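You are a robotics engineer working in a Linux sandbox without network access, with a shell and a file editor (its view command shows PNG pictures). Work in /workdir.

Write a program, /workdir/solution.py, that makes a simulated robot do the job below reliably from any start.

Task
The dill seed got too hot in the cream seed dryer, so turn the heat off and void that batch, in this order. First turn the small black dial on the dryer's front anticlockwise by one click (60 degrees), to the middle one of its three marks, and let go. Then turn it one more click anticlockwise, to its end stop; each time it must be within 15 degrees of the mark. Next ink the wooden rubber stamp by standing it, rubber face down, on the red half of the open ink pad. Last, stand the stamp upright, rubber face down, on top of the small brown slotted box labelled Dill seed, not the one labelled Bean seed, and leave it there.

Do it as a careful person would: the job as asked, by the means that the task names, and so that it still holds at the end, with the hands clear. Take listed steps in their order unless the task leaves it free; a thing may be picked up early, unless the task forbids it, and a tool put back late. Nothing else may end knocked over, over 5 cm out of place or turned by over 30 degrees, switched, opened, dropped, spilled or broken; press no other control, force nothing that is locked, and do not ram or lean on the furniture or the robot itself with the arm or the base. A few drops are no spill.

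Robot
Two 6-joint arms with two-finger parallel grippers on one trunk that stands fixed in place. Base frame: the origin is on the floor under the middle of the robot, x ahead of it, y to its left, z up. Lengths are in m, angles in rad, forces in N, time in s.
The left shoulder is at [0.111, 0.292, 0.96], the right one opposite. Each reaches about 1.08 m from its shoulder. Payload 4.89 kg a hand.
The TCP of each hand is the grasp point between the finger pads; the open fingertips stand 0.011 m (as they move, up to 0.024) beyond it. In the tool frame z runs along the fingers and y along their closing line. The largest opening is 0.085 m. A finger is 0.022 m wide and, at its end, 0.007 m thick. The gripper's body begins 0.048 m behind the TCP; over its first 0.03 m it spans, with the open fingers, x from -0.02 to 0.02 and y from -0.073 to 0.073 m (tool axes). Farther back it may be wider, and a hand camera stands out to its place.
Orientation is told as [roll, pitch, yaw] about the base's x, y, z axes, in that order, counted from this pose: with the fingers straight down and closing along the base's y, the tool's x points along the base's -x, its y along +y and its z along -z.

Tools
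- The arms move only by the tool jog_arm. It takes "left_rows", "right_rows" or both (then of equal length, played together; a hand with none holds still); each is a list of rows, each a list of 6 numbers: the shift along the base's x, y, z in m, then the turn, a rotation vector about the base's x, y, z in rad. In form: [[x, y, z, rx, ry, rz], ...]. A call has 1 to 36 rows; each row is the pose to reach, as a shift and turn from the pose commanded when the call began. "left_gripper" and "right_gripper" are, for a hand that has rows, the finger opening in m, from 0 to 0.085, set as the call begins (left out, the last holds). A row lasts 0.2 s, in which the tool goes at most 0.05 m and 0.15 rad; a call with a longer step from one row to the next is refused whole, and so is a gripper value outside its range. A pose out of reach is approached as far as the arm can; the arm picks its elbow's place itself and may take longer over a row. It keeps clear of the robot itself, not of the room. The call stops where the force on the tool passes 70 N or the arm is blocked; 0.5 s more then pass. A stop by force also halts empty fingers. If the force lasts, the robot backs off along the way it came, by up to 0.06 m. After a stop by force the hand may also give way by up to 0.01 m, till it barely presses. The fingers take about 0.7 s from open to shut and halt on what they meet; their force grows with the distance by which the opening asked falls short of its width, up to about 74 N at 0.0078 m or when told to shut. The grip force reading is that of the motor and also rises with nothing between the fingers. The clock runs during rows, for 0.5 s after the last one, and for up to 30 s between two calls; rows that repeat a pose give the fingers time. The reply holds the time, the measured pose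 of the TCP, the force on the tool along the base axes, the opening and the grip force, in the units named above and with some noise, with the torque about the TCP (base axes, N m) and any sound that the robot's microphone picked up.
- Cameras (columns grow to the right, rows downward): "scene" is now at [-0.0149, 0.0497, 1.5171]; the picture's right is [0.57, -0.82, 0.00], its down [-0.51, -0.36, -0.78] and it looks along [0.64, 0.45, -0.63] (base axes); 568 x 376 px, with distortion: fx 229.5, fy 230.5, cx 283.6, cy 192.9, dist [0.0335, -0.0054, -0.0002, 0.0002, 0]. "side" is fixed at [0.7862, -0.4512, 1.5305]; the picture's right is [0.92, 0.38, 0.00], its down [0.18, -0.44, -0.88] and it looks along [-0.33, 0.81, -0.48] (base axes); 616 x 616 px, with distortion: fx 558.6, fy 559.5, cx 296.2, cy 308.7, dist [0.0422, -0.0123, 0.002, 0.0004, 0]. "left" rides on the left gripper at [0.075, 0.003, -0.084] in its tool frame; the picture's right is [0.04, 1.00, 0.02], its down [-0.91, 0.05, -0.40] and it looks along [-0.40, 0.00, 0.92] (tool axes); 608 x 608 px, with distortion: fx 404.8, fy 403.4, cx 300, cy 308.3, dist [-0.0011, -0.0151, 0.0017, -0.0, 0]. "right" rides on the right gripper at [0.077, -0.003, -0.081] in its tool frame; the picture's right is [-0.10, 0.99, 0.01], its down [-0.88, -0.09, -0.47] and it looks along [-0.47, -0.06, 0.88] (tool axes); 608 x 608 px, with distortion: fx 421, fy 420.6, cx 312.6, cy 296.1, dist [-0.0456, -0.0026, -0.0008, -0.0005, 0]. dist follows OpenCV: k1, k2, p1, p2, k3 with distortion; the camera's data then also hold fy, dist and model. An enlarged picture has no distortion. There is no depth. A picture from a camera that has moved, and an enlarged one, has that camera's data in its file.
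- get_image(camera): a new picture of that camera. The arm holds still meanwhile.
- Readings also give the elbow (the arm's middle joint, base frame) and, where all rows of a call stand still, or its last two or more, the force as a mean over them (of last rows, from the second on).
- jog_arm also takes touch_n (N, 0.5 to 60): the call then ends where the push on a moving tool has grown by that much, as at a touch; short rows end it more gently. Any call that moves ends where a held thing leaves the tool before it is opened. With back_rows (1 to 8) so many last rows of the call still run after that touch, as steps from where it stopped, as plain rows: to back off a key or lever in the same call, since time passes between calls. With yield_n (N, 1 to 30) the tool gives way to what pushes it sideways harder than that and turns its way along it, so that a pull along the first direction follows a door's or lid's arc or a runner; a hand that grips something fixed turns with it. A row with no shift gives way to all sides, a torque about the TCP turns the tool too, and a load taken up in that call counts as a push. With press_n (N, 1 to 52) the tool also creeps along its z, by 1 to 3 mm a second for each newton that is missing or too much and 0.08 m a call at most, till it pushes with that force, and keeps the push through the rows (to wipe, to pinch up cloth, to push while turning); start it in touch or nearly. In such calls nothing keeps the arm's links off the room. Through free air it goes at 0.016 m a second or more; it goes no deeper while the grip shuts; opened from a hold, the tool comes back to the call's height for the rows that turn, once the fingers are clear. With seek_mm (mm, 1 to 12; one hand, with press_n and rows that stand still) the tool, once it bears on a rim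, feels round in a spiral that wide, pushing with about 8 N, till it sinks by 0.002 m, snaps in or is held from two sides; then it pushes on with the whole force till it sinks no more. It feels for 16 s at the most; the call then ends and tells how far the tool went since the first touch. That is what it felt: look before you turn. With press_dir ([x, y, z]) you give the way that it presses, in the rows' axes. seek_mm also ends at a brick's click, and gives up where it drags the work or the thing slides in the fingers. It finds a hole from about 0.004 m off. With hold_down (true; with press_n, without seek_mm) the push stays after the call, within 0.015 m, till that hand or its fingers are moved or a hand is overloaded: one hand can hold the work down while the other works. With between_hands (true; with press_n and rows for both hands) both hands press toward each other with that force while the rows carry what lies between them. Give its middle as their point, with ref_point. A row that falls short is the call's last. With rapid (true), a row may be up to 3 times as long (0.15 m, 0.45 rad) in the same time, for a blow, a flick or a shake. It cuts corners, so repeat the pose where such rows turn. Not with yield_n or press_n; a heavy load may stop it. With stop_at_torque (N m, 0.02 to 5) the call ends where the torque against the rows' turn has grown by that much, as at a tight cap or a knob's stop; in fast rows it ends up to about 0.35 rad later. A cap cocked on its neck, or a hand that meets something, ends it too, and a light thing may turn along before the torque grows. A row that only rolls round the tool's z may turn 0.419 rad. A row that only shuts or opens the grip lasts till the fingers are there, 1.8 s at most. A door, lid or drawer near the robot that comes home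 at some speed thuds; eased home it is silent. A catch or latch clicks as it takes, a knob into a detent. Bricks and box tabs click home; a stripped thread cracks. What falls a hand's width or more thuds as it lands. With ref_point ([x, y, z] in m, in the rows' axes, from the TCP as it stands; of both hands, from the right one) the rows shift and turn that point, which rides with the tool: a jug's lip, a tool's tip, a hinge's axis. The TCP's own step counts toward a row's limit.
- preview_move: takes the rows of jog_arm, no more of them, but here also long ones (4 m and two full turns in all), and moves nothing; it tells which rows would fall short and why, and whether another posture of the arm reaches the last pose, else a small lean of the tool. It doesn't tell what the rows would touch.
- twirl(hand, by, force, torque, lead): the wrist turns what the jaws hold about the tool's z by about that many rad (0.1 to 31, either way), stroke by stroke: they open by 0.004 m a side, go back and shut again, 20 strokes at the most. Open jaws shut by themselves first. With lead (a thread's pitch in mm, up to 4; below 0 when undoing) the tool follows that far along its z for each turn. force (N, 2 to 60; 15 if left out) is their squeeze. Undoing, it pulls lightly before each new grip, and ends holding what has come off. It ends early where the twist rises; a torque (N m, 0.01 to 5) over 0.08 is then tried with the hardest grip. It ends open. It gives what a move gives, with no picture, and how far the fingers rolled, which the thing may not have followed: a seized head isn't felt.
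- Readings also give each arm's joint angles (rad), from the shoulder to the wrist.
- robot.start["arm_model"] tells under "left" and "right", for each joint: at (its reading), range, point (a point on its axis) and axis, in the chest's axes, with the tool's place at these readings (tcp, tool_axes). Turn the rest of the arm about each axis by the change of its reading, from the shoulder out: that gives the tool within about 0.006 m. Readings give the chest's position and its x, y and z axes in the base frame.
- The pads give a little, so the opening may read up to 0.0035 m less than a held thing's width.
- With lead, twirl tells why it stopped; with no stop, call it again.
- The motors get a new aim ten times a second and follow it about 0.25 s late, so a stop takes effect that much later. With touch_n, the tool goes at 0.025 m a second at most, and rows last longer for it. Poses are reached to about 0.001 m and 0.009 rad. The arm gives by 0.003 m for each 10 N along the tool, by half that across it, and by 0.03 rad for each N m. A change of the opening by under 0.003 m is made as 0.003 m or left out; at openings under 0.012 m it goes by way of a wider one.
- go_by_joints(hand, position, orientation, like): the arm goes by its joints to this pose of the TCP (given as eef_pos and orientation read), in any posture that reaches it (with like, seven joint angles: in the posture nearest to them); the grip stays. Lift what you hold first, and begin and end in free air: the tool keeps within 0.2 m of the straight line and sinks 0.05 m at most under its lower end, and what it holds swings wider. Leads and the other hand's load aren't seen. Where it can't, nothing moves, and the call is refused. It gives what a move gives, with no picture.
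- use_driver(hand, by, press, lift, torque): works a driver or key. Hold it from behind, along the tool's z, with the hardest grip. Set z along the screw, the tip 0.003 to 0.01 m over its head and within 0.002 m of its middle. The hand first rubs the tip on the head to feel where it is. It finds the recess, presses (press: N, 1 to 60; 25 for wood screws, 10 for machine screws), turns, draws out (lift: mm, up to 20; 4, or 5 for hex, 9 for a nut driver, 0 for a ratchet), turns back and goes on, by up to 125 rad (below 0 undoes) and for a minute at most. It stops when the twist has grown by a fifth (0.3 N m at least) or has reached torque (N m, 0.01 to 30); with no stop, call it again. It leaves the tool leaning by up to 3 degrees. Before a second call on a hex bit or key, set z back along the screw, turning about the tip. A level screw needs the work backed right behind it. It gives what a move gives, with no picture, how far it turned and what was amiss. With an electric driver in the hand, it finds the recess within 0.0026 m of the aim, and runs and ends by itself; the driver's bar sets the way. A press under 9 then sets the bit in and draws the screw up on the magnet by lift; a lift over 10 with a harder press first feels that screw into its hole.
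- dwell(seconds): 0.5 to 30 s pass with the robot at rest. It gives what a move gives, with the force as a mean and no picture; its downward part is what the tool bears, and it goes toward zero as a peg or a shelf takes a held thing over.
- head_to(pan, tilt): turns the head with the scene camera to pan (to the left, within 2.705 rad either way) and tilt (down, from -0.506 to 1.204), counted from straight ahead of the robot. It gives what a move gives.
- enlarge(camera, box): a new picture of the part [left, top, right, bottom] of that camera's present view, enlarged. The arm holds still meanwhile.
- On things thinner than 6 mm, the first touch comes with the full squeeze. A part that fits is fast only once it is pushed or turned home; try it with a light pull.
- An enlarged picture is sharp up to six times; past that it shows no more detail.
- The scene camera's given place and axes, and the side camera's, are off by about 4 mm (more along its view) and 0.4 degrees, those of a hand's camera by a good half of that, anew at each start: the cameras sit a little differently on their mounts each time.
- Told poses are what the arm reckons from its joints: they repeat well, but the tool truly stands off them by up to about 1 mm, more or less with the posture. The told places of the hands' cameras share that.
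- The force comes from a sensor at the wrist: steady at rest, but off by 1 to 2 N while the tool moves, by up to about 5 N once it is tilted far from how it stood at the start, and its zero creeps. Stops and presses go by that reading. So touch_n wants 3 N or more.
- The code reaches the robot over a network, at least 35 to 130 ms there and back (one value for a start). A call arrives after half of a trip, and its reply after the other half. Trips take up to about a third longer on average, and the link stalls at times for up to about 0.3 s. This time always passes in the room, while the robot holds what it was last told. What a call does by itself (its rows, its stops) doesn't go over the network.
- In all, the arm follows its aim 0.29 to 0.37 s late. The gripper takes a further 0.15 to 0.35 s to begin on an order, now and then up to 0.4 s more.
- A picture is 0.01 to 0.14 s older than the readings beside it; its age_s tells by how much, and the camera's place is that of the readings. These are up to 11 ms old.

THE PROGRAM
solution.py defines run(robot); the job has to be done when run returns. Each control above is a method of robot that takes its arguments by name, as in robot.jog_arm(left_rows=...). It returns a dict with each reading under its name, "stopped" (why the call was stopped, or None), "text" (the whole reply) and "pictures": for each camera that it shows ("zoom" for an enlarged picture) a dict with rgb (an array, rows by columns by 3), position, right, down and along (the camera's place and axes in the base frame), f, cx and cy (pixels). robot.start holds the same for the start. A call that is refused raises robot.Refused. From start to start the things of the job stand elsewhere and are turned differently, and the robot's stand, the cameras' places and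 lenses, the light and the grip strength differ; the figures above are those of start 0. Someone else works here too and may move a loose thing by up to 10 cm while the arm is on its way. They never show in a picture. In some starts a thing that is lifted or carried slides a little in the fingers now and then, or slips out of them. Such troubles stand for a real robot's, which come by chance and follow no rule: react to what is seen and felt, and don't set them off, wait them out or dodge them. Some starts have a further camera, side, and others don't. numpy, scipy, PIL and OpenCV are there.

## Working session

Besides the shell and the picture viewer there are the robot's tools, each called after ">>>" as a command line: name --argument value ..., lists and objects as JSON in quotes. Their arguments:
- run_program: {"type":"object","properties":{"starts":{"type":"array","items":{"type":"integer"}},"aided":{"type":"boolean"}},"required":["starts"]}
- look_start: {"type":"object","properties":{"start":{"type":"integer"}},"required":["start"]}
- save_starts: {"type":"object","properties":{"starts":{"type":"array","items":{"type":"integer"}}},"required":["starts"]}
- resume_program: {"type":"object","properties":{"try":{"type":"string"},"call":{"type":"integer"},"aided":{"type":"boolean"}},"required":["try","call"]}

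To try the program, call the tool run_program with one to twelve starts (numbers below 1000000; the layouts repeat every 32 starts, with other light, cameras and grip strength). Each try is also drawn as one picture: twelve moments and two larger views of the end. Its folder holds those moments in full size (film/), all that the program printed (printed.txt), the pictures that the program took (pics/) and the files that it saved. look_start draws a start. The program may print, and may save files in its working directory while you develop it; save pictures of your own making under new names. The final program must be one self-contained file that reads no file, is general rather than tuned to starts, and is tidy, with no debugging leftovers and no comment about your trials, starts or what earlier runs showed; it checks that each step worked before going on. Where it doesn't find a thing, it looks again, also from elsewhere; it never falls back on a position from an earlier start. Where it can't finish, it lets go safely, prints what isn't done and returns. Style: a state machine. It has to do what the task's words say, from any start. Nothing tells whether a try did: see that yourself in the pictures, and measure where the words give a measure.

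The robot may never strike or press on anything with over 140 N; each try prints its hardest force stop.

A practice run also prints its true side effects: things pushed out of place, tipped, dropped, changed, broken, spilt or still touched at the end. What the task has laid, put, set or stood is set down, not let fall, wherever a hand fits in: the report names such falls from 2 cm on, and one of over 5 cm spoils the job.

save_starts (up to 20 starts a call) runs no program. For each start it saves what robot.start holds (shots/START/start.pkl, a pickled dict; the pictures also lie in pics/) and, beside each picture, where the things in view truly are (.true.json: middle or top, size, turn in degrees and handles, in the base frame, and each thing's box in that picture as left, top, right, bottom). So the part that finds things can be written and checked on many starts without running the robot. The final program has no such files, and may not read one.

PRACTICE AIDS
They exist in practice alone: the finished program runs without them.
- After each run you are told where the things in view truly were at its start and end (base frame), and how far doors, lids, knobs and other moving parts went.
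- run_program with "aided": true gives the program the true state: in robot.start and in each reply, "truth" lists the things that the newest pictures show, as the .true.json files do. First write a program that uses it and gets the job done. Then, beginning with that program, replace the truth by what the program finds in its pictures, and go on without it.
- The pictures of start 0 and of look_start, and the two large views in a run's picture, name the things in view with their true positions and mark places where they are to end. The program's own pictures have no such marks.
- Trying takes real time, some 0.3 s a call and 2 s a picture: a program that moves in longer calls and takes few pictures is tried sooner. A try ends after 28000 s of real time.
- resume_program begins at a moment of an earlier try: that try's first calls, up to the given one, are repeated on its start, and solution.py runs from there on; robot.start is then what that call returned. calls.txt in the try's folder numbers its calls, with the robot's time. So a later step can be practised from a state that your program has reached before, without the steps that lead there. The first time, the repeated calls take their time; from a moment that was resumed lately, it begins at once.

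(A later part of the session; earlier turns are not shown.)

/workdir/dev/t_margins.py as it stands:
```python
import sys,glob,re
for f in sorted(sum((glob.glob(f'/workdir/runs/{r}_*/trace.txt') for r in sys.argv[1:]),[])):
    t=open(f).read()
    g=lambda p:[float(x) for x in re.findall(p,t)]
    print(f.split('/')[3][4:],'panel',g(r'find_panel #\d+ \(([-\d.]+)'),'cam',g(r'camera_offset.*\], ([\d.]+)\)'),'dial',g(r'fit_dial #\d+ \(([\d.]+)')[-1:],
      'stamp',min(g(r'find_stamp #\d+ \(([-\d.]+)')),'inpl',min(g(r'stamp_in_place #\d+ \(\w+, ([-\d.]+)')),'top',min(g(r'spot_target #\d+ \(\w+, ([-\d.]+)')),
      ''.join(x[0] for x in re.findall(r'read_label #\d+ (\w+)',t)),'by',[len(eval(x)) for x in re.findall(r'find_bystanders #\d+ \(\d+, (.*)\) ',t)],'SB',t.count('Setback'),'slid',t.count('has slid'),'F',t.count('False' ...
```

>>> run_program --starts '[5001,5002,5003,5004,5005,5006,5007,5008,5009,5010,5013,5014]'

```text
start 5001: the program ran to its end; ended at 286 s after 109 calls; force stops 0; side effects: none; picture: runs/035_start5001/film.png
truly, at the start (base frame, m): seed dryer heat dial middle [0.717, 0.392, 1.113], turned to 60.0 degrees (shut -60.0, open 60.0); rubber stamp middle [0.665, -0.208, 0.9], turned 44.0 degrees; ink pad top [0.686, -0.367, 0.875], turned -78.0 degrees; seed drying box middle [0.66, -0.055, 0.876], turned -9.0 degrees
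truly, at the end (base frame, m): seed dryer heat dial middle [0.717, 0.392, 1.113], turned to -59.6 degrees (shut -60.0, open 60.0); rubber stamp middle [0.66, -0.056, 0.93], turned 172.0 degrees; ink pad top [0.685, -0.367, 0.876], turned -78.0 degrees; seed drying box middle [0.66, -0.055, 0.876], turned -9.0 degrees
truly, parts that move: seed dryer heat dial turns from -60 (shut) to 60 (open) degrees: 60 at the start, -59.6 to 60 on the way, -59.6 at the end; seed dryer start key slides from 0 (shut) to 3 (open) mm: -0 at the start, -0 to -0 on the way, -0 at the end; seed dryer door turns from 0 (shut) to 100 (open) degrees: 0 at the start, 0 to 0 on the way, 0 at the end; disc polisher start key slides from 0 (shut) to 3 (open) mm: -0 at the start, -0 to -0 on the way, -0 at the end; disc polisher lid turns from 0 (shut) to 95 (open) degrees: -0 at the start, -0 to -0 on the way, -0 at the end; tape eraser erase key slides from 0 (shut) to 3 (open) mm: -0 at the start, -0 to -0 on the way, -0 at the end
The job is done. cpu 129

start 5002: the program ran to its end; ended at 285 s after 105 calls; force stops 0; side effects: none; picture: runs/035_start5002/film.png
truly, at the start (base frame, m): seed dryer heat dial middle [0.771, 0.428, 1.119], turned to 60.0 degrees (shut -60.0, open 60.0); rubber stamp middle [0.692, -0.159, 0.906], turned -96.0 degrees; ink pad top [0.721, -0.241, 0.881], turned -166.0 degrees; seed drying box middle [0.698, -0.044, 0.882], turned -140.0 degrees
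truly, at the end (base frame, m): seed dryer heat dial middle [0.771, 0.428, 1.119], turned to -59.8 degrees (shut -60.0, open 60.0); rubber stamp middle [0.698, -0.044, 0.936], turned -138.0 degrees; ink pad top [0.721, -0.241, 0.881], turned -166.0 degrees; seed drying box middle [0.698, -0.044, 0.882], turned -140.0 degrees
truly, parts that move: seed dryer heat dial turns from -60 (shut) to 60 (open) degrees: 60 at the start, -59.8 to 60 on the way, -59.8 at the end; seed dryer start key slides from 0 (shut) to 3 (open) mm: -0 at the start, -0 to -0 on the way, -0 at the end; seed dryer door turns from 0 (shut) to 100 (open) degrees: 0 at the start, 0 to 0 on the way, 0 at the end; disc polisher start key slides from 0 (shut) to 3 (open) mm: -0 at the start, -0 to -0 on the way, -0 at the end; disc polisher lid turns from 0 (shut) to 95 (open) degrees: -0 at the start, -0 to -0 on the way, -0 at the end; tape eraser erase key slides from 0 (shut) to 3 (open) mm: -0 at the start, -0 to -0 on the way, -0 at the end; badge press arm turns from 0 (shut) to 32 (open) degrees: -0 at the start, -0 to -0 on the way, -0 at the end
The job is done. cpu 119

start 5003: the program ran to its end; ended at 288 s after 109 calls; force stops 0; side effects: none; picture: runs/035_start5003/film.png
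truly, at the start (base frame, m): seed dryer heat dial middle [0.73, 0.426, 1.121], turned to 60.0 degrees (shut -60.0, open 60.0); rubber stamp middle [0.736, -0.155, 0.908], turned -8.0 degrees; ink pad top [0.71, -0.347, 0.883], turned 30.0 degrees; seed drying box middle [0.681, -0.032, 0.884], turned 103.0 degrees
truly, at the end (base frame, m): seed dryer heat dial middle [0.73, 0.426, 1.121], turned to -60.0 degrees (shut -60.0, open 60.0); rubber stamp middle [0.681, -0.031, 0.938], turned 104.0 degrees; ink pad top [0.71, -0.347, 0.883], turned 30.0 degrees; seed drying box middle [0.681, -0.032, 0.884], turned 103.0 degrees
truly, parts that move: seed dryer heat dial turns from -60 (shut) to 60 (open) degrees: 60 at the start, -60 to 60 on the way, -60 at the end; seed dryer start key slides from 0 (shut) to 3 (open) mm: -0 at the start, -0 to -0 on the way, -0 at the end; seed dryer door turns from 0 (shut) to 100 (open) degrees: 0 at the start, 0 to 0 on the way, 0 at the end; disc polisher start key slides from 0 (shut) to 3 (open) mm: -0 at the start, -0 to -0 on the way, -0 at the end; disc polisher lid turns from 0 (shut) to 95 (open) degrees: -0 at the start, -0 to -0 on the way, -0 at the end; tape eraser erase key slides from 0 (shut) to 3 (open) mm: -0 at the start, -0 to -0 on the way, -0 at the end; badge press arm turns from 0 (shut) to 32 (open) degrees: -0 at the start, -0 to -0 on the way, -0 at the end
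The job is done. cpu 122

start 5004: the program ran to its end; ended at 287 s after 109 calls; force stops 0; side effects: none; picture: runs/035_start5004/film.png
truly, at the start (base frame, m): seed dryer heat dial middle [0.764, 0.424, 1.112], turned to 60.0 degrees (shut -60.0, open 60.0); rubber stamp middle [0.735, -0.131, 0.899], turned -70.0 degrees; ink pad top [0.711, -0.334, 0.874], turned 37.0 degrees; seed drying box middle [0.739, -0.026, 0.875], turned 12.0 degrees
truly, at the end (base frame, m): seed dryer heat dial middle [0.764, 0.424, 1.112], turned to -60.0 degrees (shut -60.0, open 60.0); rubber stamp middle [0.74, -0.027, 0.929], turned -169.0 degrees; ink pad top [0.71, -0.334, 0.874], turned 37.0 degrees; seed drying box middle [0.739, -0.026, 0.875], turned 12.0 degrees
truly, parts that move: seed dryer heat dial turns from -60 (shut) to 60 (open) degrees: 60 at the start, -60 to 60 on the way, -60 at the end; seed dryer start key slides from 0 (shut) to 3 (open) mm: -0 at the start, -0 to -0 on the way, -0 at the end; seed dryer door turns from 0 (shut) to 100 (open) degrees: 0 at the start, 0 to 0 on the way, 0 at the end; disc polisher start key slides from 0 (shut) to 3 (open) mm: -0 at the start, -0 to -0 on the way, -0 at the end; disc polisher lid turns from 0 (shut) to 95 (open) degrees: -0 at the start, -0 to -0 on the way, -0 at the end; tape eraser erase key slides from 0 (shut) to 3 (open) mm: -0 at the start, -0 to -0 on the way, -0 at the end; badge press arm turns from 0 (shut) to 32 (open) degrees: -0 at the start, -0 to -0 on the way, -0 at the end
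The job is done. cpu 130

start 5005: the program ran to its end; ended at 371 s after 119 calls; force stops 0; side effects: none; picture: runs/035_start5005/film.png
truly, at the start (base frame, m): seed dryer heat dial middle [0.763, 0.398, 1.116], turned to 60.0 degrees (shut -60.0, open 60.0); rubber stamp middle [0.701, -0.176, 0.903], turned -165.0 degrees; ink pad top [0.738, -0.28, 0.878], turned 110.0 degrees; seed drying box middle [0.716, -0.067, 0.879], turned -165.0 degrees
truly, at the end (base frame, m): seed dryer heat dial middle [0.763, 0.398, 1.116], turned to -59.4 degrees (shut -60.0, open 60.0); rubber stamp middle [0.716, -0.066, 0.933], turned -163.0 degrees; ink pad top [0.738, -0.28, 0.878], turned 110.0 degrees; seed drying box middle [0.716, -0.067, 0.879], turned -165.0 degrees
truly, parts that move: seed dryer heat dial turns from -60 (shut) to 60 (open) degrees: 60 at the start, -59.5 to 60 on the way, -59.4 at the end; seed dryer start key slides from 0 (shut) to 3 (open) mm: -0 at the start, -0 to -0 on the way, -0 at the end; seed dryer door turns from 0 (shut) to 100 (open) degrees: 0 at the start, 0 to 0 on the way, 0 at the end; disc polisher start key slides from 0 (shut) to 3 (open) mm: -0 at the start, -0 to -0 on the way, -0 at the end; disc polisher lid turns from 0 (shut) to 95 (open) degrees: -0 at the start, -0 to -0 on the way, -0 at the end; tape eraser erase key slides from 0 (shut) to 3 (open) mm: -0 at the start, -0 to -0 on the way, -0 at the end; badge press arm turns from 0 (shut) to 32 (open) degrees: -0 at the start, -0 to -0 on the way, -0 at the end
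The job is done. cpu 185

start 5006: the program ran to its end; ended at 296 s after 109 calls; force stops 0; side effects: none; picture: runs/035_start5006/film.png
truly, at the start (base frame, m): seed dryer heat dial middle [0.711, 0.339, 1.117], turned to 60.0 degrees (shut -60.0, open 60.0); rubber stamp middle [0.563, -0.221, 0.904], turned -103.0 degrees; ink pad top [0.729, -0.362, 0.879], turned 86.0 degrees; seed drying box middle [0.685, -0.182, 0.88], turned -178.0 degrees; seed dryer start key middle [0.718, 0.134, 1.117], slid to -0.0 (shut 0.0, open 0.003)
truly, at the end (base frame, m): seed dryer heat dial middle [0.711, 0.339, 1.117], turned to -59.8 degrees (shut -60.0, open 60.0); rubber stamp middle [0.688, -0.176, 0.934], turned -177.0 degrees; ink pad top [0.729, -0.362, 0.879], turned 86.0 degrees; seed drying box middle [0.685, -0.182, 0.88], turned -178.0 degrees
truly, parts that move: seed dryer heat dial turns from -60 (shut) to 60 (open) degrees: 60 at the start, -59.8 to 60 on the way, -59.8 at the end; seed dryer start key slides from 0 (shut) to 3 (open) mm: -0 at the start, -0 to -0 on the way, -0 at the end; seed dryer door turns from 0 (shut) to 100 (open) degrees: 0 at the start, 0 to 0 on the way, 0 at the end; disc polisher start key slides from 0 (shut) to 3 (open) mm: -0 at the start, -0 to -0 on the way, -0 at the end; disc polisher lid turns from 0 (shut) to 95 (open) degrees: -0 at the start, -0 to -0 on the way, -0 at the end; tape eraser erase key slides from 0 (shut) to 3 (open) mm: -0 at the start, -0 to -0 on the way, -0 at the end; badge press arm turns from 0 (shut) to 32 (open) degrees: -0 at the start, -0 to -0 on the way, -0 at the end
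The job is done. cpu 131

start 5007: the program ran to its end; ended at 286 s after 105 calls; force stops 0; side effects: none; picture: runs/035_start5007/film.png
truly, at the start (base frame, m): seed dryer heat dial middle [0.837, 0.319, 1.108], turned to 60.0 degrees (shut -60.0, open 60.0); rubber stamp middle [0.676, -0.247, 0.895], turned 100.0 degrees; ink pad top [0.683, -0.401, 0.87], turned 58.0 degrees; seed drying box middle [0.714, -0.118, 0.871], turned -107.0 degrees
truly, at the end (base frame, m): seed dryer heat dial middle [0.837, 0.319, 1.108], turned to -60.0 degrees (shut -60.0, open 60.0); rubber stamp middle [0.714, -0.117, 0.925], turned 71.0 degrees; ink pad top [0.683, -0.401, 0.87], turned 58.0 degrees; seed drying box middle [0.714, -0.118, 0.871], turned -107.0 degrees
truly, parts that move: seed dryer heat dial turns from -60 (shut) to 60 (open) degrees: 60 at the start, -60 to 60 on the way, -60 at the end; seed dryer start key slides from 0 (shut) to 3 (open) mm: -0 at the start, -0 to -0 on the way, -0 at the end; seed dryer door turns from 0 (shut) to 100 (open) degrees: 0 at the start, 0 to 0 on the way, 0 at the end; disc polisher start key slides from 0 (shut) to 3 (open) mm: -0 at the start, -0 to -0 on the way, -0 at the end; disc polisher lid turns from 0 (shut) to 95 (open) degrees: -0 at the start, -0 to -0 on the way, -0 at the end; tape eraser erase key slides from 0 (shut) to 3 (open) mm: -0 at the start, -0 to -0 on the way, -0 at the end; badge press arm turns from 0 (shut) to 32 (open) degrees: -0 at the start, -0 to -0 on the way, -0 at the end
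The job is done. cpu 133

start 5008: the program ran to its end; ended at 290 s after 108 calls; force stops 0; side effects: none; picture: runs/035_start5008/film.png
truly, at the start (base frame, m): seed dryer heat dial middle [0.252, 0.777, 1.108], turned to 60.0 degrees (shut -60.0, open 60.0); rubber stamp middle [0.631, 0.35, 0.895], turned 35.0 degrees; ink pad top [0.677, 0.177, 0.87], turned 41.0 degrees; seed drying box middle [0.546, 0.41, 0.871], turned -73.0 degrees; seed dryer start key middle [0.395, 0.63, 1.108], slid to -0.0 (shut 0.0, open 0.003)
truly, at the end (base frame, m): seed dryer heat dial middle [0.252, 0.777, 1.108], turned to -59.4 degrees (shut -60.0, open 60.0); rubber stamp middle [0.547, 0.409, 0.925], turned 107.0 degrees; ink pad top [0.677, 0.177, 0.87], turned 41.0 degrees; seed drying box middle [0.546, 0.41, 0.871], turned -73.0 degrees; seed dryer start key middle [0.395, 0.63, 1.108], slid to -0.0 (shut 0.0, open 0.003); seed dryer door middle [0.336, 0.708, 0.968], turned to 0.0 degrees (shut 0.0, open 100.0); seed dryer middle [0.434, 0.802, 0.998], turned -47.0 degrees; seed drying box middle [0.416, 0.486, 0.871], turned -47.0 degrees
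truly, parts that move: seed dryer heat dial turns from -60 (shut) to 60 (open) degrees: 60 at the start, -59.4 to 60 on the way, -59.4 at the end; seed dryer start key slides from 0 (shut) to 3 (open) mm: -0 at the start, -0 to -0 on the way, -0 at the end; seed dryer door turns from 0 (shut) to 100 (open) degrees: 0 at the start, 0 to 0 on the way, 0 at the end; disc polisher start key slides from 0 (shut) to 3 (open) mm: -0 at the start, -0 to -0 on the way, -0 at the end; disc polisher lid turns from 0 (shut) to 95 (open) degrees: -0 at the start, -0 to -0 on the way, -0 at the end; tape eraser erase key slides from 0 (shut) to 3 (open) mm: -0 at the start, -0 to -0 on the way, -0 at the end; badge press arm turns from 0 (shut) to 32 (open) degrees: -0 at the start, -0 to -0 on the way, -0 at the end
The job is done. cpu 135

start 5009: the program ran to its end; ended at 287 s after 108 calls; force stops 0; side effects: none; picture: runs/035_start5009/film.png
truly, at the start (base frame, m): seed dryer heat dial middle [0.388, 0.773, 1.105], turned to 60.0 degrees (shut -60.0, open 60.0); rubber stamp middle [0.662, 0.263, 0.892], turned 115.0 degrees; ink pad top [0.8, 0.178, 0.867], turned -60.0 degrees; seed drying box middle [0.608, 0.392, 0.868], turned -137.0 degrees
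truly, at the end (base frame, m): seed dryer heat dial middle [0.388, 0.773, 1.105], turned to -59.9 degrees (shut -60.0, open 60.0); rubber stamp middle [0.608, 0.392, 0.922], turned 43.0 degrees; ink pad top [0.8, 0.178, 0.867], turned -60.0 degrees; seed drying box middle [0.608, 0.392, 0.868], turned -137.0 degrees; seed dryer start key middle [0.523, 0.619, 1.105], slid to -0.0 (shut 0.0, open 0.003); flashlight middle [0.433, 0.635, 0.958], turned 39.0 degrees; seed dryer door middle [0.468, 0.7, 0.966], turned to 0.0 degrees (shut 0.0, open 100.0); seed dryer middle [0.571, 0.788, 0.996], turned -51.0 degrees
truly, parts that move: seed dryer heat dial turns from -60 (shut) to 60 (open) degrees: 60 at the start, -59.9 to 60 on the way, -59.9 at the end; seed dryer start key slides from 0 (shut) to 3 (open) mm: -0 at the start, -0 to -0 on the way, -0 at the end; seed dryer door turns from 0 (shut) to 100 (open) degrees: 0 at the start, 0 to 0 on the way, 0 at the end; disc polisher start key slides from 0 (shut) to 3 (open) mm: -0 at the start, -0 to -0 on the way, -0 at the end; disc polisher lid turns from 0 (shut) to 95 (open) degrees: -0 at the start, -0 to -0 on the way, -0 at the end; tape eraser erase key slides from 0 (shut) to 3 (open) mm: -0 at the start, -0 to -0 on the way, -0 at the end; badge press arm turns from 0 (shut) to 32 (open) degrees: -0 at the start, -0 to -0 on the way, -0 at the end
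The job is done. cpu 130

start 5010: the program ran to its end; ended at 291 s after 111 calls; force stops 0; side effects: none; picture: runs/035_start5010/film.png
truly, at the start (base frame, m): seed dryer heat dial middle [0.777, 0.43, 1.122], turned to 60.0 degrees (shut -60.0, open 60.0); rubber stamp middle [0.782, -0.144, 0.909], turned -107.0 degrees; ink pad top [0.733, -0.319, 0.884], turned 24.0 degrees; seed drying box middle [0.746, -0.034, 0.885], turned 25.0 degrees
truly, at the end (base frame, m): seed dryer heat dial middle [0.777, 0.43, 1.122], turned to -59.3 degrees (shut -60.0, open 60.0); rubber stamp middle [0.746, -0.034, 0.939], turned -154.0 degrees; ink pad top [0.734, -0.319, 0.884], turned 24.0 degrees; seed drying box middle [0.746, -0.034, 0.885], turned 25.0 degrees
truly, parts that move: seed dryer heat dial turns from -60 (shut) to 60 (open) degrees: 60 at the start, -59.3 to 60 on the way, -59.3 at the end; seed dryer start key slides from 0 (shut) to 3 (open) mm: -0 at the start, -0 to -0 on the way, -0 at the end; seed dryer door turns from 0 (shut) to 100 (open) degrees: 0 at the start, 0 to 0 on the way, 0 at the end; disc polisher start key slides from 0 (shut) to 3 (open) mm: -0 at the start, -0 to -0 on the way, -0 at the end; disc polisher lid turns from 0 (shut) to 95 (open) degrees: -0 at the start, -0 to -0 on the way, -0 at the end; tape eraser erase key slides from 0 (shut) to 3 (open) mm: -0 at the start, -0 to -0 on the way, -0 at the end; badge press arm turns from 0 (shut) to 32 (open) degrees: -0 at the start, -0 to -0 on the way, -0 at the end
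The job is done. cpu 126

start 5013: the program ran to its end; ended at 271 s after 103 calls; force stops 0; side effects: none; picture: runs/035_start5013/film.png
truly, at the start (base frame, m): seed dryer heat dial middle [0.806, -0.369, 1.12], turned to 60.0 degrees (shut -60.0, open 60.0); rubber stamp middle [0.314, -0.685, 0.907], turned 121.0 degrees; ink pad top [0.273, -0.772, 0.882], turned 148.0 degrees; seed drying box middle [0.433, -0.673, 0.883], turned -83.0 degrees
truly, at the end (base frame, m): seed dryer heat dial middle [0.807, -0.369, 1.12], turned to -60.0 degrees (shut -60.0, open 60.0); rubber stamp middle [0.432, -0.674, 0.937], turned 94.0 degrees; ink pad top [0.273, -0.772, 0.882], turned 148.0 degrees; seed drying box middle [0.433, -0.673, 0.883], turned -83.0 degrees; seed dryer start key middle [0.651, -0.503, 1.12], slid to -0.0 (shut 0.0, open 0.003); coffee maker capsule lid middle [0.506, 0.866, 1.125], turned to -0.0 degrees (shut 0.0, open 85.0); seed drying box middle [0.506, -0.515, 0.883], turned -141.0 degrees; disc polisher start key middle [0.497, -0.741, 0.91], slid to -0.0 (shut 0.0, open 0.003)
truly, parts that move: seed dryer heat dial turns from -60 (shut) to 60 (open) degrees: 60 at the start, -60 to 60 on the way, -60 at the end; coffee maker capsule lid turns from 0 (shut) to 85 (open) degrees: -0 at the start, -0 to -0 on the way, -0 at the end; seed dryer start key slides from 0 (shut) to 3 (open) mm: -0 at the start, -0 to -0 on the way, -0 at the end; seed dryer door turns from 0 (shut) to 100 (open) degrees: 0 at the start, 0 to 0 on the way, 0 at the end; disc polisher start key slides from 0 (shut) to 3 (open) mm: -0 at the start, -0 to -0 on the way, -0 at the end; disc polisher lid turns from 0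 (shut) to 95 (open) degrees: -0 at the start, -0 to -0 on the way, -0 at the end; tape eraser erase key slides from 0 (shut) to 3 (open) mm: -0 at the start, -0 to -0 on the way, -0 at the end; badge press arm turns from 0 (shut) to 32 (open) degrees: -0 at the start, -0 to -0 on the way, -0 at the end
The job is done. cpu 123

start 5014: the program ran to its end; ended at 290 s after 112 calls; force stops 0; side effects: none; picture: runs/035_start5014/film.png
truly, at the start (base frame, m): seed dryer heat dial middle [0.712, 0.479, 1.105], turned to 60.0 degrees (shut -60.0, open 60.0); rubber stamp middle [0.753, -0.082, 0.892], turned 12.0 degrees; ink pad top [0.762, -0.284, 0.867], turned -3.0 degrees; seed drying box middle [0.735, 0.031, 0.868], turned -47.0 degrees; seed dryer start key middle [0.736, 0.275, 1.105], slid to -0.0 (shut 0.0, open 0.003)
truly, at the end (base frame, m): seed dryer heat dial middle [0.712, 0.479, 1.105], turned to -59.9 degrees (shut -60.0, open 60.0); rubber stamp middle [0.732, 0.029, 0.922], turned -47.0 degrees; ink pad top [0.762, -0.283, 0.867], turned -4.0 degrees; seed drying box middle [0.735, 0.031, 0.868], turned -47.0 degrees
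truly, parts that move: seed dryer heat dial turns from -60 (shut) to 60 (open) degrees: 60 at the start, -60 to 60 on the way, -59.9 at the end; seed dryer start key slides from 0 (shut) to 3 (open) mm: -0 at the start, -0 to -0 on the way, -0 at the end; seed dryer door turns from 0 (shut) to 100 (open) degrees: 0 at the start, 0 to 0 on the way, 0 at the end; disc polisher start key slides from 0 (shut) to 3 (open) mm: -0 at the start, -0 to -0 on the way, -0 at the end; disc polisher lid turns from 0 (shut) to 95 (open) degrees: -0 at the start, -0 to -0 on the way, -0 at the end; tape eraser erase key slides from 0 (shut) to 3 (open) mm: -0 at the start, -0 to -0 on the way, -0 at the end
The job is done. cpu 128
```

```bash
cd /workdir && python3 dev/t_margins.py 035; sed -n '/^SURVEY/,/^PICK/p' runs/035_start5005/trace.txt | tr -s ' ' | cut -c1-130; echo; tail -16 runs/035_start5006/trace.txt | tr -s ' ' | cut -c1-130
```

```text
start5001 panel [0.89] cam [0.84, 0.84] dial [0.74] stamp 0.49 inpl 0.55 top 0.77 BD by [0] SB 0 slid 0 F 0
start5002 panel [0.83] cam [0.85, 0.79] dial [0.73] stamp 0.49 inpl 0.59 top 0.81 DB by [0] SB 0 slid 0 F 0
start5003 panel [0.89] cam [0.83, 0.83] dial [0.75] stamp 0.54 inpl 0.58 top 0.81 DB by [3] SB 0 slid 0 F 0
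start5004 panel [0.86] cam [0.86, 0.79] dial [0.75] stamp 0.47 inpl 0.57 top 0.83 BD by [0] SB 0 slid 0 F 0
start5005 panel [0.9] cam [0.87, 0.83] dial [0.75] stamp 0.33 inpl 0.52 top 0.83 DB by [0] SB 0 slid 0 F 0
start5006 panel [0.69] cam [0.85, 0.83] dial [0.78] stamp 0.48 inpl 0.56 top 0.52 DB by [0] SB 0 slid 0 F 2
start5007 panel [0.91] cam [0.83, 0.85] dial [0.72] stamp 0.6 inpl 0.6 top 0.83 DB by [0] SB 0 slid 0 F 0
start5008 panel [0.89] cam [0.84] dial [0.72] stamp 0.5 inpl 0.54 top 0.79 DB by [1] SB 0 slid 0 F 0
start5009 panel [0.35, 0.89] cam [0.82] dial [0.72] stamp 0.46 inpl 0.58 top 0.74 DB by [1] SB 0 slid 0 F 0
start5010 panel [0.66] cam [0.89, 0.88] dial [0.77] stamp 0.49 inpl 0.61 top 0.83 BD by [0] SB 0 slid 0 F 0
start5013 panel [0.9] cam [0.89] dial [0.72] stamp 0.49 inpl 0.64 top 0.78 BD by [0] SB 0 slid 0 F 0
start5014 panel [0.45, 0.9] cam [0.85, 0.86] dial [0.76] stamp 0.48 inpl 0.62 top 0.8 BD by [0] SB 0 slid 0 F 0
SURVEY_BENCH #27 left t 60.5 op 0.0853 0.0 F [ 0. -0.6 0.1]
 camera_offset #29 ([3.1, 2.1, -2.4], 0.83) 0.8s
 find_stamp #33 (0.47, 'at [0.7, -0.176, 0.926] tilt 1 yaw 13') 16.3s
 find_tops #33 ('pad', [(0.9, [0.736, -0.28, 0.878])]) 9.6s
 find_tops #33 ('box', [(0.95, [0.684, 0.074, 0.894]), (0.95, [0.716, -0.067, 0.894])]) 11.7s
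 find_stamp #41 (0.33, 'at [0.724, -0.068, 0.899] tilt 51 yaw -95') 17.7s
 find_tops #41 ('box', [(0.96, [0.717, -0.065, 0.894]), (0.96, [0.685, 0.074, 0.894])]) 11.3s
 find_stamp #49 (0.5, 'at [0.702, -0.176, 0.923] tilt 1 yaw 14') 16.4s
 find_tops #49 ('box', [(0.95, [0.716, -0.066, 0.894])]) 11.7s
SPOT_BYSTANDERS #49 right t 157.6 op 0.0853 0.0 F [-0.4 1.2 -0.1]
 find_bystanders #65 (8, []) 1.7s
READ_LABELS #65 right t 200.6 op 0.0853 0.1 F [ 0.1 0. -0.1]
 read_label #68 Dill 0.0s
 read_label #71 Bean 0.0s
CHECK_STAMP #71 right t 207.1 op 0.0853 0.1 F [ 0.2 -0.2 -0.1]
 find_stamp #77 (0.53, 'at [0.701, -0.176, 0.925] tilt 2 yaw 14') 14.2s
PICK_STAMP #77 right t 216.2 op 0.0853 0.0 F [ 0.2 -0.2 -0.4]

 spot_target #92 (False, 0.6, [0.686, -0.181, 0.894])
 find_tops #94 ('box', []) 1.5s
 spot_target #94 (False, 0.52, [0.686, -0.181, 0.894])
 find_tops #96 ('box', [(0.82, [0.685, -0.181, 0.894])]) 1.9s
 spot_target #96 (True, 0.82, [0.685, -0.181, 0.894])
STAND_STAMP #96 right t 246.7 op 0.0304 17.0 F [ 0.4 -0.3 -0.7]
 stop: stopped in row 12 (right hand): the force on the tool changed by as much as was asked; the
 find_tops #99 ('box', []) 1.7s
 spot_target #99 (True, 0.7, [0.685, -0.182, 0.894])
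CHECK_STAMP #101 right t 262.1 op 0.0524 0.0 F [ 0.1 -0.6 0.3]
 find_stamp #107 (0.48, 'at [0.689, -0.176, 0.956] tilt 6 yaw 7') 12.6s
 find_tops #107 ('box', [(0.87, [0.686, -0.182, 0.894])]) 5.0s
 spot_target #107 (True, 0.87, [0.686, -0.182, 0.894])
>> Done: stand the stamp on the Dill seed box.
WITHDRAW #107 right t 270.6 op 0.0851 0.1 F [-0.8 0.2 0.1]
>> The job is done.
```

>>> run_program --starts '[64001,64002,64003,64004,64005,64006,64007,64008,64020,64023,64027,64028]'

```text
start 64001: the program ran to its end; ended at 314 s after 115 calls; force stops 0; side effects: none; picture: runs/036_start64001/film.png
truly, at the start (base frame, m): seed dryer heat dial middle [0.702, 0.489, 1.119], turned to 60.0 degrees (shut -60.0, open 60.0); rubber stamp middle [0.724, 0.007, 0.906], turned -166.0 degrees; ink pad top [0.685, -0.184, 0.881], turned -74.0 degrees; seed drying box middle [0.649, 0.275, 0.882], turned 30.0 degrees
truly, at the end (base frame, m): seed dryer heat dial middle [0.702, 0.489, 1.119], turned to -59.6 degrees (shut -60.0, open 60.0); rubber stamp middle [0.649, 0.275, 0.936], turned 30.0 degrees; ink pad top [0.685, -0.184, 0.881], turned -74.0 degrees; seed drying box middle [0.649, 0.275, 0.882], turned 30.0 degrees
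truly, parts that move: seed dryer heat dial turns from -60 (shut) to 60 (open) degrees: 60 at the start, -59.6 to 60 on the way, -59.6 at the end; seed dryer start key slides from 0 (shut) to 3 (open) mm: -0 at the start, -0 to -0 on the way, -0 at the end; seed dryer door turns from 0 (shut) to 100 (open) degrees: 0 at the start, 0 to 0 on the way, 0 at the end; disc polisher start key slides from 0 (shut) to 3 (open) mm: -0 at the start, -0 to -0 on the way, -0 at the end; disc polisher lid turns from 0 (shut) to 95 (open) degrees: -0 at the start, -0 to -0 on the way, -0 at the end; tape eraser erase key slides from 0 (shut) to 3 (open) mm: -0 at the start, -0 to -0 on the way, -0 at the end
The job is done. cpu 133

start 64002: the program ran to its end; ended at 294 s after 108 calls; force stops 0; side effects: none; picture: runs/036_start64002/film.png
truly, at the start (base frame, m): seed dryer heat dial middle [0.73, 0.362, 1.107], turned to 60.0 degrees (shut -60.0, open 60.0); rubber stamp middle [0.627, -0.219, 0.894], turned 50.0 degrees; ink pad top [0.7, -0.349, 0.869], turned 88.0 degrees; seed drying box middle [0.678, -0.069, 0.87], turned -179.0 degrees
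truly, at the end (base frame, m): seed dryer heat dial middle [0.73, 0.362, 1.107], turned to -59.4 degrees (shut -60.0, open 60.0); rubber stamp middle [0.678, -0.069, 0.924], turned 0.0 degrees; ink pad top [0.7, -0.349, 0.869], turned 88.0 degrees; seed drying box middle [0.678, -0.069, 0.87], turned -179.0 degrees
truly, parts that move: seed dryer heat dial turns from -60 (shut) to 60 (open) degrees: 60 at the start, -59.4 to 60 on the way, -59.4 at the end; seed dryer start key slides from 0 (shut) to 3 (open) mm: -0 at the start, -0 to -0 on the way, -0 at the end; seed dryer door turns from 0 (shut) to 100 (open) degrees: 0 at the start, 0 to 0 on the way, 0 at the end; disc polisher start key slides from 0 (shut) to 3 (open) mm: -0 at the start, -0 to -0 on the way, -0 at the end; disc polisher lid turns from 0 (shut) to 95 (open) degrees: -0 at the start, -0 to -0 on the way, -0 at the end; tape eraser erase key slides from 0 (shut) to 3 (open) mm: -0 at the start, -0 to -0 on the way, -0 at the end; badge press arm turns from 0 (shut) to 32 (open) degrees: -0 at the start, -0 to -0 on the way, -0 at the end
The job is done. cpu 133

start 64003: the program ran to its end; ended at 292 s after 112 calls; force stops 0; side effects: none; picture: runs/036_start64003/film.png
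truly, at the start (base frame, m): seed dryer heat dial middle [0.736, 0.337, 1.106], turned to 60.0 degrees (shut -60.0, open 60.0); rubber stamp middle [0.726, -0.213, 0.893], turned 90.0 degrees; ink pad top [0.707, -0.415, 0.868], turned -16.0 degrees; seed drying box middle [0.722, -0.108, 0.869], turned -15.0 degrees; seed dryer start key middle [0.763, 0.133, 1.106], slid to -0.0 (shut 0.0, open 0.003)
truly, at the end (base frame, m): seed dryer heat dial middle [0.736, 0.337, 1.106], turned to -59.8 degrees (shut -60.0, open 60.0); rubber stamp middle [0.722, -0.11, 0.923], turned 165.0 degrees; ink pad top [0.707, -0.415, 0.868], turned -16.0 degrees; seed drying box middle [0.722, -0.108, 0.869], turned -15.0 degrees
truly, parts that move: seed dryer heat dial turns from -60 (shut) to 60 (open) degrees: 60 at the start, -59.8 to 60 on the way, -59.8 at the end; seed dryer start key slides from 0 (shut) to 3 (open) mm: -0 at the start, -0 to -0 on the way, -0 at the end; seed dryer door turns from 0 (shut) to 100 (open) degrees: 0 at the start, 0 to 0 on the way, 0 at the end; disc polisher start key slides from 0 (shut) to 3 (open) mm: -0 at the start, -0 to -0 on the way, -0 at the end; disc polisher lid turns from 0 (shut) to 95 (open) degrees: -0 at the start, -0 to -0 on the way, -0 at the end; tape eraser erase key slides from 0 (shut) to 3 (open) mm: -0 at the start, -0 to -0 on the way, -0 at the end; badge press arm turns from 0 (shut) to 32 (open) degrees: -0 at the start, -0 to -0 on the way, -0 at the end
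The job is done. cpu 126

start 64004: the program ran to its end; ended at 291 s after 110 calls; force stops 0; side effects: none; picture: runs/036_start64004/film.png
truly, at the start (base frame, m): seed dryer heat dial middle [0.734, 0.42, 1.11], turned to 60.0 degrees (shut -60.0, open 60.0); rubber stamp middle [0.667, -0.235, 0.897], turned -85.0 degrees; ink pad top [0.821, -0.31, 0.872], turned 99.0 degrees; seed drying box middle [0.716, -0.079, 0.873], turned -108.0 degrees; seed dryer start key middle [0.762, 0.217, 1.11], slid to -0.0 (shut 0.0, open 0.003)
truly, at the end (base frame, m): seed dryer heat dial middle [0.734, 0.42, 1.11], turned to -60.0 degrees (shut -60.0, open 60.0); rubber stamp middle [0.715, -0.078, 0.927], turned -108.0 degrees; ink pad top [0.821, -0.31, 0.872], turned 99.0 degrees; seed drying box middle [0.716, -0.079, 0.873], turned -108.0 degrees
truly, parts that move: seed dryer heat dial turns from -60 (shut) to 60 (open) degrees: 60 at the start, -60 to 60 on the way, -60 at the end; seed dryer start key slides from 0 (shut) to 3 (open) mm: -0 at the start, -0 to -0 on the way, -0 at the end; seed dryer door turns from 0 (shut) to 100 (open) degrees: 0 at the start, 0 to 0 on the way, 0 at the end; disc polisher start key slides from 0 (shut) to 3 (open) mm: -0 at the start, -0 to -0 on the way, -0 at the end; disc polisher lid turns from 0 (shut) to 95 (open) degrees: -0 at the start, -0 to -0 on the way, -0 at the end; tape eraser erase key slides from 0 (shut) to 3 (open) mm: -0 at the start, -0 to -0 on the way, -0 at the end; badge press arm turns from 0 (shut) to 32 (open) degrees: -0 at the start, -0 to -0 on the way, -0 at the end
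The job is done. cpu 131

start 64005: the program ran to its end; ended at 287 s after 107 calls; force stops 0; side effects: none; picture: runs/036_start64005/film.png
truly, at the start (base frame, m): seed dryer heat dial middle [0.824, -0.187, 1.102], turned to 60.0 degrees (shut -60.0, open 60.0); rubber stamp middle [0.424, -0.582, 0.889], turned 71.0 degrees; ink pad top [0.328, -0.717, 0.864], turned -41.0 degrees; seed drying box middle [0.492, -0.469, 0.865], turned 153.0 degrees; seed dryer start key middle [0.692, -0.344, 1.102], slid to -0.0 (shut 0.0, open 0.003); disc polisher start key middle [0.579, -0.604, 0.893], slid to -0.0 (shut 0.0, open 0.003); tape eraser erase key middle [0.428, -0.791, 0.913], slid to -0.0 (shut 0.0, open 0.003)
truly, at the end (base frame, m): seed dryer heat dial middle [0.824, -0.187, 1.102], turned to -60.0 degrees (shut -60.0, open 60.0); rubber stamp middle [0.489, -0.473, 0.919], turned 159.0 degrees; ink pad top [0.328, -0.717, 0.864], turned -41.0 degrees; seed drying box middle [0.492, -0.469, 0.865], turned 153.0 degrees; seed dryer start key middle [0.692, -0.344, 1.102], slid to -0.0 (shut 0.0, open 0.003)
truly, parts that move: seed dryer heat dial turns from -60 (shut) to 60 (open) degrees: 60 at the start, -60 to 60 on the way, -60 at the end; seed dryer start key slides from 0 (shut) to 3 (open) mm: -0 at the start, -0 to -0 on the way, -0 at the end; disc polisher start key slides from 0 (shut) to 3 (open) mm: -0 at the start, -0 to -0 on the way, -0 at the end; tape eraser erase key slides from 0 (shut) to 3 (open) mm: -0 at the start, -0 to -0 on the way, -0 at the end; seed dryer door turns from 0 (shut) to 100 (open) degrees: 0 at the start, 0 to 0 on the way, 0 at the end; disc polisher lid turns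 from 0 (shut) to 95 (open) degrees: -0 at the start, -0 to -0 on the way, -0 at the end; badge press arm turns from 0 (shut) to 32 (open) degrees: -0 at the start, -0 to -0 on the way, -0 at the end
The job is done. cpu 134

start 64006: the program ran to its end; ended at 279 s after 109 calls; force stops 0; side effects: none; picture: runs/036_start64006/film.png
truly, at the start (base frame, m): seed dryer heat dial middle [0.768, -0.246, 1.113], turned to 60.0 degrees (shut -60.0, open 60.0); rubber stamp middle [0.292, -0.598, 0.9], turned -31.0 degrees; ink pad top [0.194, -0.758, 0.875], turned -61.0 degrees; seed drying box middle [0.406, -0.542, 0.876], turned 60.0 degrees; seed dryer start key middle [0.628, -0.396, 1.113], slid to -0.0 (shut 0.0, open 0.003)
truly, at the end (base frame, m): seed dryer heat dial middle [0.768, -0.246, 1.113], turned to -60.0 degrees (shut -60.0, open 60.0); rubber stamp middle [0.406, -0.541, 0.93], turned -120.0 degrees; ink pad top [0.194, -0.758, 0.875], turned -61.0 degrees; seed drying box middle [0.406, -0.542, 0.876], turned 60.0 degrees; seed dryer start key middle [0.628, -0.396, 1.113], slid to -0.0 (shut 0.0, open 0.003); disc polisher start key middle [0.499, -0.649, 0.903], slid to -0.0 (shut 0.0, open 0.003)
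truly, parts that move: seed dryer heat dial turns from -60 (shut) to 60 (open) degrees: 60 at the start, -60 to 60 on the way, -60 at the end; seed dryer start key slides from 0 (shut) to 3 (open) mm: -0 at the start, -0 to -0 on the way, -0 at the end; disc polisher start key slides from 0 (shut) to 3 (open) mm: -0 at the start, -0 to -0 on the way, -0 at the end; seed dryer door turns from 0 (shut) to 100 (open) degrees: 0 at the start, 0 to 0 on the way, 0 at the end; disc polisher lid turns from 0 (shut) to 95 (open) degrees: -0 at the start, -0 to -0 on the way, -0 at the end; tape eraser erase key slides from 0 (shut) to 3 (open) mm: -0 at the start, -0 to -0 on the way, -0 at the end; badge press arm turns from 0 (shut) to 32 (open) degrees: -0 at the start, -0 to -0 on the way, -0 at the end
The job is done. cpu 122

start 64007: the program ran to its end; ended at 280 s after 103 calls; force stops 0; side effects: none; picture: runs/036_start64007/film.png
truly, at the start (base frame, m): seed dryer heat dial middle [0.788, 0.404, 1.111], turned to 60.0 degrees (shut -60.0, open 60.0); rubber stamp middle [0.665, -0.122, 0.898], turned -77.0 degrees; ink pad top [0.812, -0.215, 0.873], turned 79.0 degrees; seed drying box middle [0.738, -0.063, 0.874], turned -100.0 degrees
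truly, at the end (base frame, m): seed dryer heat dial middle [0.788, 0.404, 1.111], turned to -59.9 degrees (shut -60.0, open 60.0); rubber stamp middle [0.736, -0.063, 0.928], turned -101.0 degrees; ink pad top [0.813, -0.215, 0.873], turned 79.0 degrees; seed drying box middle [0.738, -0.063, 0.874], turned -100.0 degrees
truly, parts that move: seed dryer heat dial turns from -60 (shut) to 60 (open) degrees: 60 at the start, -59.9 to 60 on the way, -59.9 at the end; seed dryer start key slides from 0 (shut) to 3 (open) mm: -0 at the start, -0 to -0 on the way, -0 at the end; seed dryer door turns from 0 (shut) to 100 (open) degrees: 0 at the start, 0 to 0 on the way, 0 at the end; disc polisher start key slides from 0 (shut) to 3 (open) mm: -0 at the start, -0 to -0 on the way, -0 at the end; disc polisher lid turns from 0 (shut) to 95 (open) degrees: -0 at the start, -0 to -0 on the way, -0 at the end; tape eraser erase key slides from 0 (shut) to 3 (open) mm: -0 at the start, -0 to -0 on the way, -0 at the end; badge press arm turns from 0 (shut) to 32 (open) degrees: -0 at the start, -0 to -0 on the way, -0 at the end
The job is done. cpu 129

start 64008: the program ran to its end; ended at 283 s after 106 calls; force stops 0; side effects: none; picture: runs/036_start64008/film.png
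truly, at the start (base frame, m): seed dryer heat dial middle [0.755, 0.429, 1.122], turned to 60.0 degrees (shut -60.0, open 60.0); rubber stamp middle [0.656, -0.151, 0.909], turned 167.0 degrees; ink pad top [0.678, -0.263, 0.884], turned -122.0 degrees; seed drying box middle [0.778, -0.049, 0.885], turned 47.0 degrees; seed dryer start key middle [0.772, 0.224, 1.122], slid to -0.0 (shut 0.0, open 0.003)
truly, at the end (base frame, m): seed dryer heat dial middle [0.755, 0.429, 1.122], turned to -60.0 degrees (shut -60.0, open 60.0); rubber stamp middle [0.777, -0.05, 0.939], turned -132.0 degrees; ink pad top [0.678, -0.263, 0.884], turned -122.0 degrees; seed drying box middle [0.778, -0.049, 0.885], turned 47.0 degrees
truly, parts that move: seed dryer heat dial turns from -60 (shut) to 60 (open) degrees: 60 at the start, -60 to 60 on the way, -60 at the end; seed dryer start key slides from 0 (shut) to 3 (open) mm: -0 at the start, -0 to -0 on the way, -0 at the end; seed dryer door turns from 0 (shut) to 100 (open) degrees: 0 at the start, 0 to 0 on the way, 0 at the end; disc polisher start key slides from 0 (shut) to 3 (open) mm: -0 at the start, -0 to -0 on the way, -0 at the end; disc polisher lid turns from 0 (shut) to 95 (open) degrees: -0 at the start, -0 to -0 on the way, -0 at the end; tape eraser erase key slides from 0 (shut) to 3 (open) mm: -0 at the start, -0 to -0 on the way, -0 at the end; badge press arm turns from 0 (shut) to 32 (open) degrees: -0 at the start, -0 to -0 on the way, -0 at the end
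The job is done. cpu 122

start 64020: the program ran to its end; ended at 298 s after 111 calls; force stops 0; side effects: none; picture: runs/036_start64020/film.png
truly, at the start (base frame, m): seed dryer heat dial middle [0.654, 0.491, 1.119], turned to 60.0 degrees (shut -60.0, open 60.0); rubber stamp middle [0.613, -0.091, 0.906], turned -71.0 degrees; ink pad top [0.695, -0.257, 0.881], turned 53.0 degrees; seed drying box middle [0.709, 0.027, 0.882], turned 36.0 degrees; seed dryer start key middle [0.684, 0.289, 1.119], slid to -0.0 (shut 0.0, open 0.003)
truly, at the end (base frame, m): seed dryer heat dial middle [0.654, 0.491, 1.119], turned to -60.0 degrees (shut -60.0, open 60.0); rubber stamp middle [0.709, 0.027, 0.936], turned -143.0 degrees; ink pad top [0.695, -0.257, 0.881], turned 53.0 degrees; seed drying box middle [0.709, 0.027, 0.882], turned 36.0 degrees; seed dryer start key middle [0.684, 0.289, 1.119], slid to -0.0 (shut 0.0, open 0.003)
truly, parts that move: seed dryer heat dial turns from -60 (shut) to 60 (open) degrees: 60 at the start, -60 to 60 on the way, -60 at the end; seed dryer start key slides from 0 (shut) to 3 (open) mm: -0 at the start, -0 to -0 on the way, -0 at the end; seed dryer door turns from 0 (shut) to 100 (open) degrees: 0 at the start, 0 to 0 on the way, 0 at the end; disc polisher start key slides from 0 (shut) to 3 (open) mm: -0 at the start, -0 to -0 on the way, -0 at the end; disc polisher lid turns from 0 (shut) to 95 (open) degrees: -0 at the start, -0 to -0 on the way, -0 at the end; tape eraser erase key slides from 0 (shut) to 3 (open) mm: -0 at the start, -0 to -0 on the way, -0 at the end; badge press arm turns from 0 (shut) to 32 (open) degrees: -0 at the start, -0 to -0 on the way, -0 at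 the end
The job is done. cpu 131

start 64023: the program ran to its end; ended at 275 s after 103 calls; force stops 0; side effects: none; picture: runs/036_start64023/film.png
truly, at the start (base frame, m): seed dryer heat dial middle [0.748, 0.409, 1.115], turned to 60.0 degrees (shut -60.0, open 60.0); rubber stamp middle [0.728, -0.211, 0.902], turned -59.0 degrees; ink pad top [0.645, -0.299, 0.877], turned -114.0 degrees; seed drying box middle [0.64, -0.068, 0.878], turned 82.0 degrees
truly, at the end (base frame, m): seed dryer heat dial middle [0.748, 0.409, 1.115], turned to -60.0 degrees (shut -60.0, open 60.0); rubber stamp middle [0.639, -0.068, 0.932], turned -97.0 degrees; ink pad top [0.645, -0.299, 0.877], turned -114.0 degrees; seed drying box middle [0.641, -0.068, 0.878], turned 82.0 degrees
truly, parts that move: seed dryer heat dial turns from -60 (shut) to 60 (open) degrees: 60 at the start, -60 to 60 on the way, -60 at the end; seed dryer start key slides from 0 (shut) to 3 (open) mm: -0 at the start, -0 to -0 on the way, -0 at the end; seed dryer door turns from 0 (shut) to 100 (open) degrees: 0 at the start, 0 to 0 on the way, 0 at the end; disc polisher start key slides from 0 (shut) to 3 (open) mm: -0 at the start, -0 to -0 on the way, -0 at the end; disc polisher lid turns from 0 (shut) to 95 (open) degrees: -0 at the start, -0 to -0 on the way, -0 at the end; tape eraser erase key slides from 0 (shut) to 3 (open) mm: -0 at the start, -0 to -0 on the way, -0 at the end; badge press arm turns from 0 (shut) to 32 (open) degrees: -0 at the start, -0 to -0 on the way, -0 at the end
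The job is done. cpu 119

start 64027: the program ran to its end; ended at 285 s after 103 calls; force stops 0; side effects: none; picture: runs/036_start64027/film.png
truly, at the start (base frame, m): seed dryer heat dial middle [0.265, 0.779, 1.119], turned to 60.0 degrees (shut -60.0, open 60.0); rubber stamp middle [0.609, 0.349, 0.906], turned 56.0 degrees; ink pad top [0.685, 0.22, 0.881], turned 116.0 degrees; seed drying box middle [0.523, 0.388, 0.882], turned 23.0 degrees; seed dryer start key middle [0.406, 0.63, 1.119], slid to -0.0 (shut 0.0, open 0.003)
truly, at the end (base frame, m): seed dryer heat dial middle [0.265, 0.779, 1.119], turned to -60.0 degrees (shut -60.0, open 60.0); rubber stamp middle [0.524, 0.388, 0.936], turned -158.0 degrees; ink pad top [0.685, 0.22, 0.881], turned 116.0 degrees; seed drying box middle [0.523, 0.388, 0.882], turned 23.0 degrees; seed dryer start key middle [0.406, 0.63, 1.119], slid to -0.0 (shut 0.0, open 0.003); seed dryer door middle [0.348, 0.709, 0.979], turned to 0.0 degrees (shut 0.0, open 100.0); seed dryer middle [0.448, 0.801, 1.009], turned -48.0 degrees; seed drying box middle [0.425, 0.486, 0.882], turned -48.0 degrees
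truly, parts that move: seed dryer heat dial turns from -60 (shut) to 60 (open) degrees: 60 at the start, -60 to 60 on the way, -60 at the end; seed dryer start key slides from 0 (shut) to 3 (open) mm: -0 at the start, -0 to -0 on the way, -0 at the end; seed dryer door turns from 0 (shut) to 100 (open) degrees: 0 at the start, 0 to 0 on the way, 0 at the end; disc polisher start key slides from 0 (shut) to 3 (open) mm: -0 at the start, -0 to -0 on the way, -0 at the end; disc polisher lid turns from 0 (shut) to 95 (open) degrees: -0 at the start, -0 to -0 on the way, -0 at the end; tape eraser erase key slides from 0 (shut) to 3 (open) mm: -0 at the start, -0 to -0 on the way, -0 at the end; badge press arm turns from 0 (shut) to 32 (open) degrees: -0 at the start, -0 to -0 on the way, -0 at the end
The job is done. cpu 125

start 64028: the program ran to its end; ended at 285 s after 108 calls; force stops 0; side effects: none; picture: runs/036_start64028/film.png
truly, at the start (base frame, m): seed dryer heat dial middle [0.714, 0.43, 1.105], turned to 60.0 degrees (shut -60.0, open 60.0); rubber stamp middle [0.687, -0.145, 0.892], turned 103.0 degrees; ink pad top [0.622, -0.299, 0.867], turned -47.0 degrees; seed drying box middle [0.597, -0.104, 0.868], turned -23.0 degrees; seed dryer start key middle [0.721, 0.225, 1.105], slid to -0.0 (shut 0.0, open 0.003); flashlight middle [0.612, 0.266, 0.958], turned -85.0 degrees
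truly, at the end (base frame, m): seed dryer heat dial middle [0.714, 0.43, 1.105], turned to -60.0 degrees (shut -60.0, open 60.0); rubber stamp middle [0.597, -0.104, 0.922], turned 156.0 degrees; ink pad top [0.622, -0.299, 0.867], turned -47.0 degrees; seed drying box middle [0.597, -0.104, 0.868], turned -23.0 degrees
truly, parts that move: seed dryer heat dial turns from -60 (shut) to 60 (open) degrees: 60 at the start, -60 to 60 on the way, -60 at the end; seed dryer start key slides from 0 (shut) to 3 (open) mm: -0 at the start, -0 to -0 on the way, -0 at the end; seed dryer door turns from 0 (shut) to 100 (open) degrees: 0 at the start, 0 to 0 on the way, 0 at the end; disc polisher start key slides from 0 (shut) to 3 (open) mm: -0 at the start, -0 to -0 on the way, -0 at the end; disc polisher lid turns from 0 (shut) to 95 (open) degrees: -0 at the start, -0 to -0 on the way, -0 at the end; tape eraser erase key slides from 0 (shut) to 3 (open) mm: -0 at the start, -0 to -0 on the way, -0 at the end; badge press arm turns from 0 (shut) to 32 (open) degrees: -0 at the start, -0 to -0 on the way, -0 at the end
The job is done. cpu 128
```

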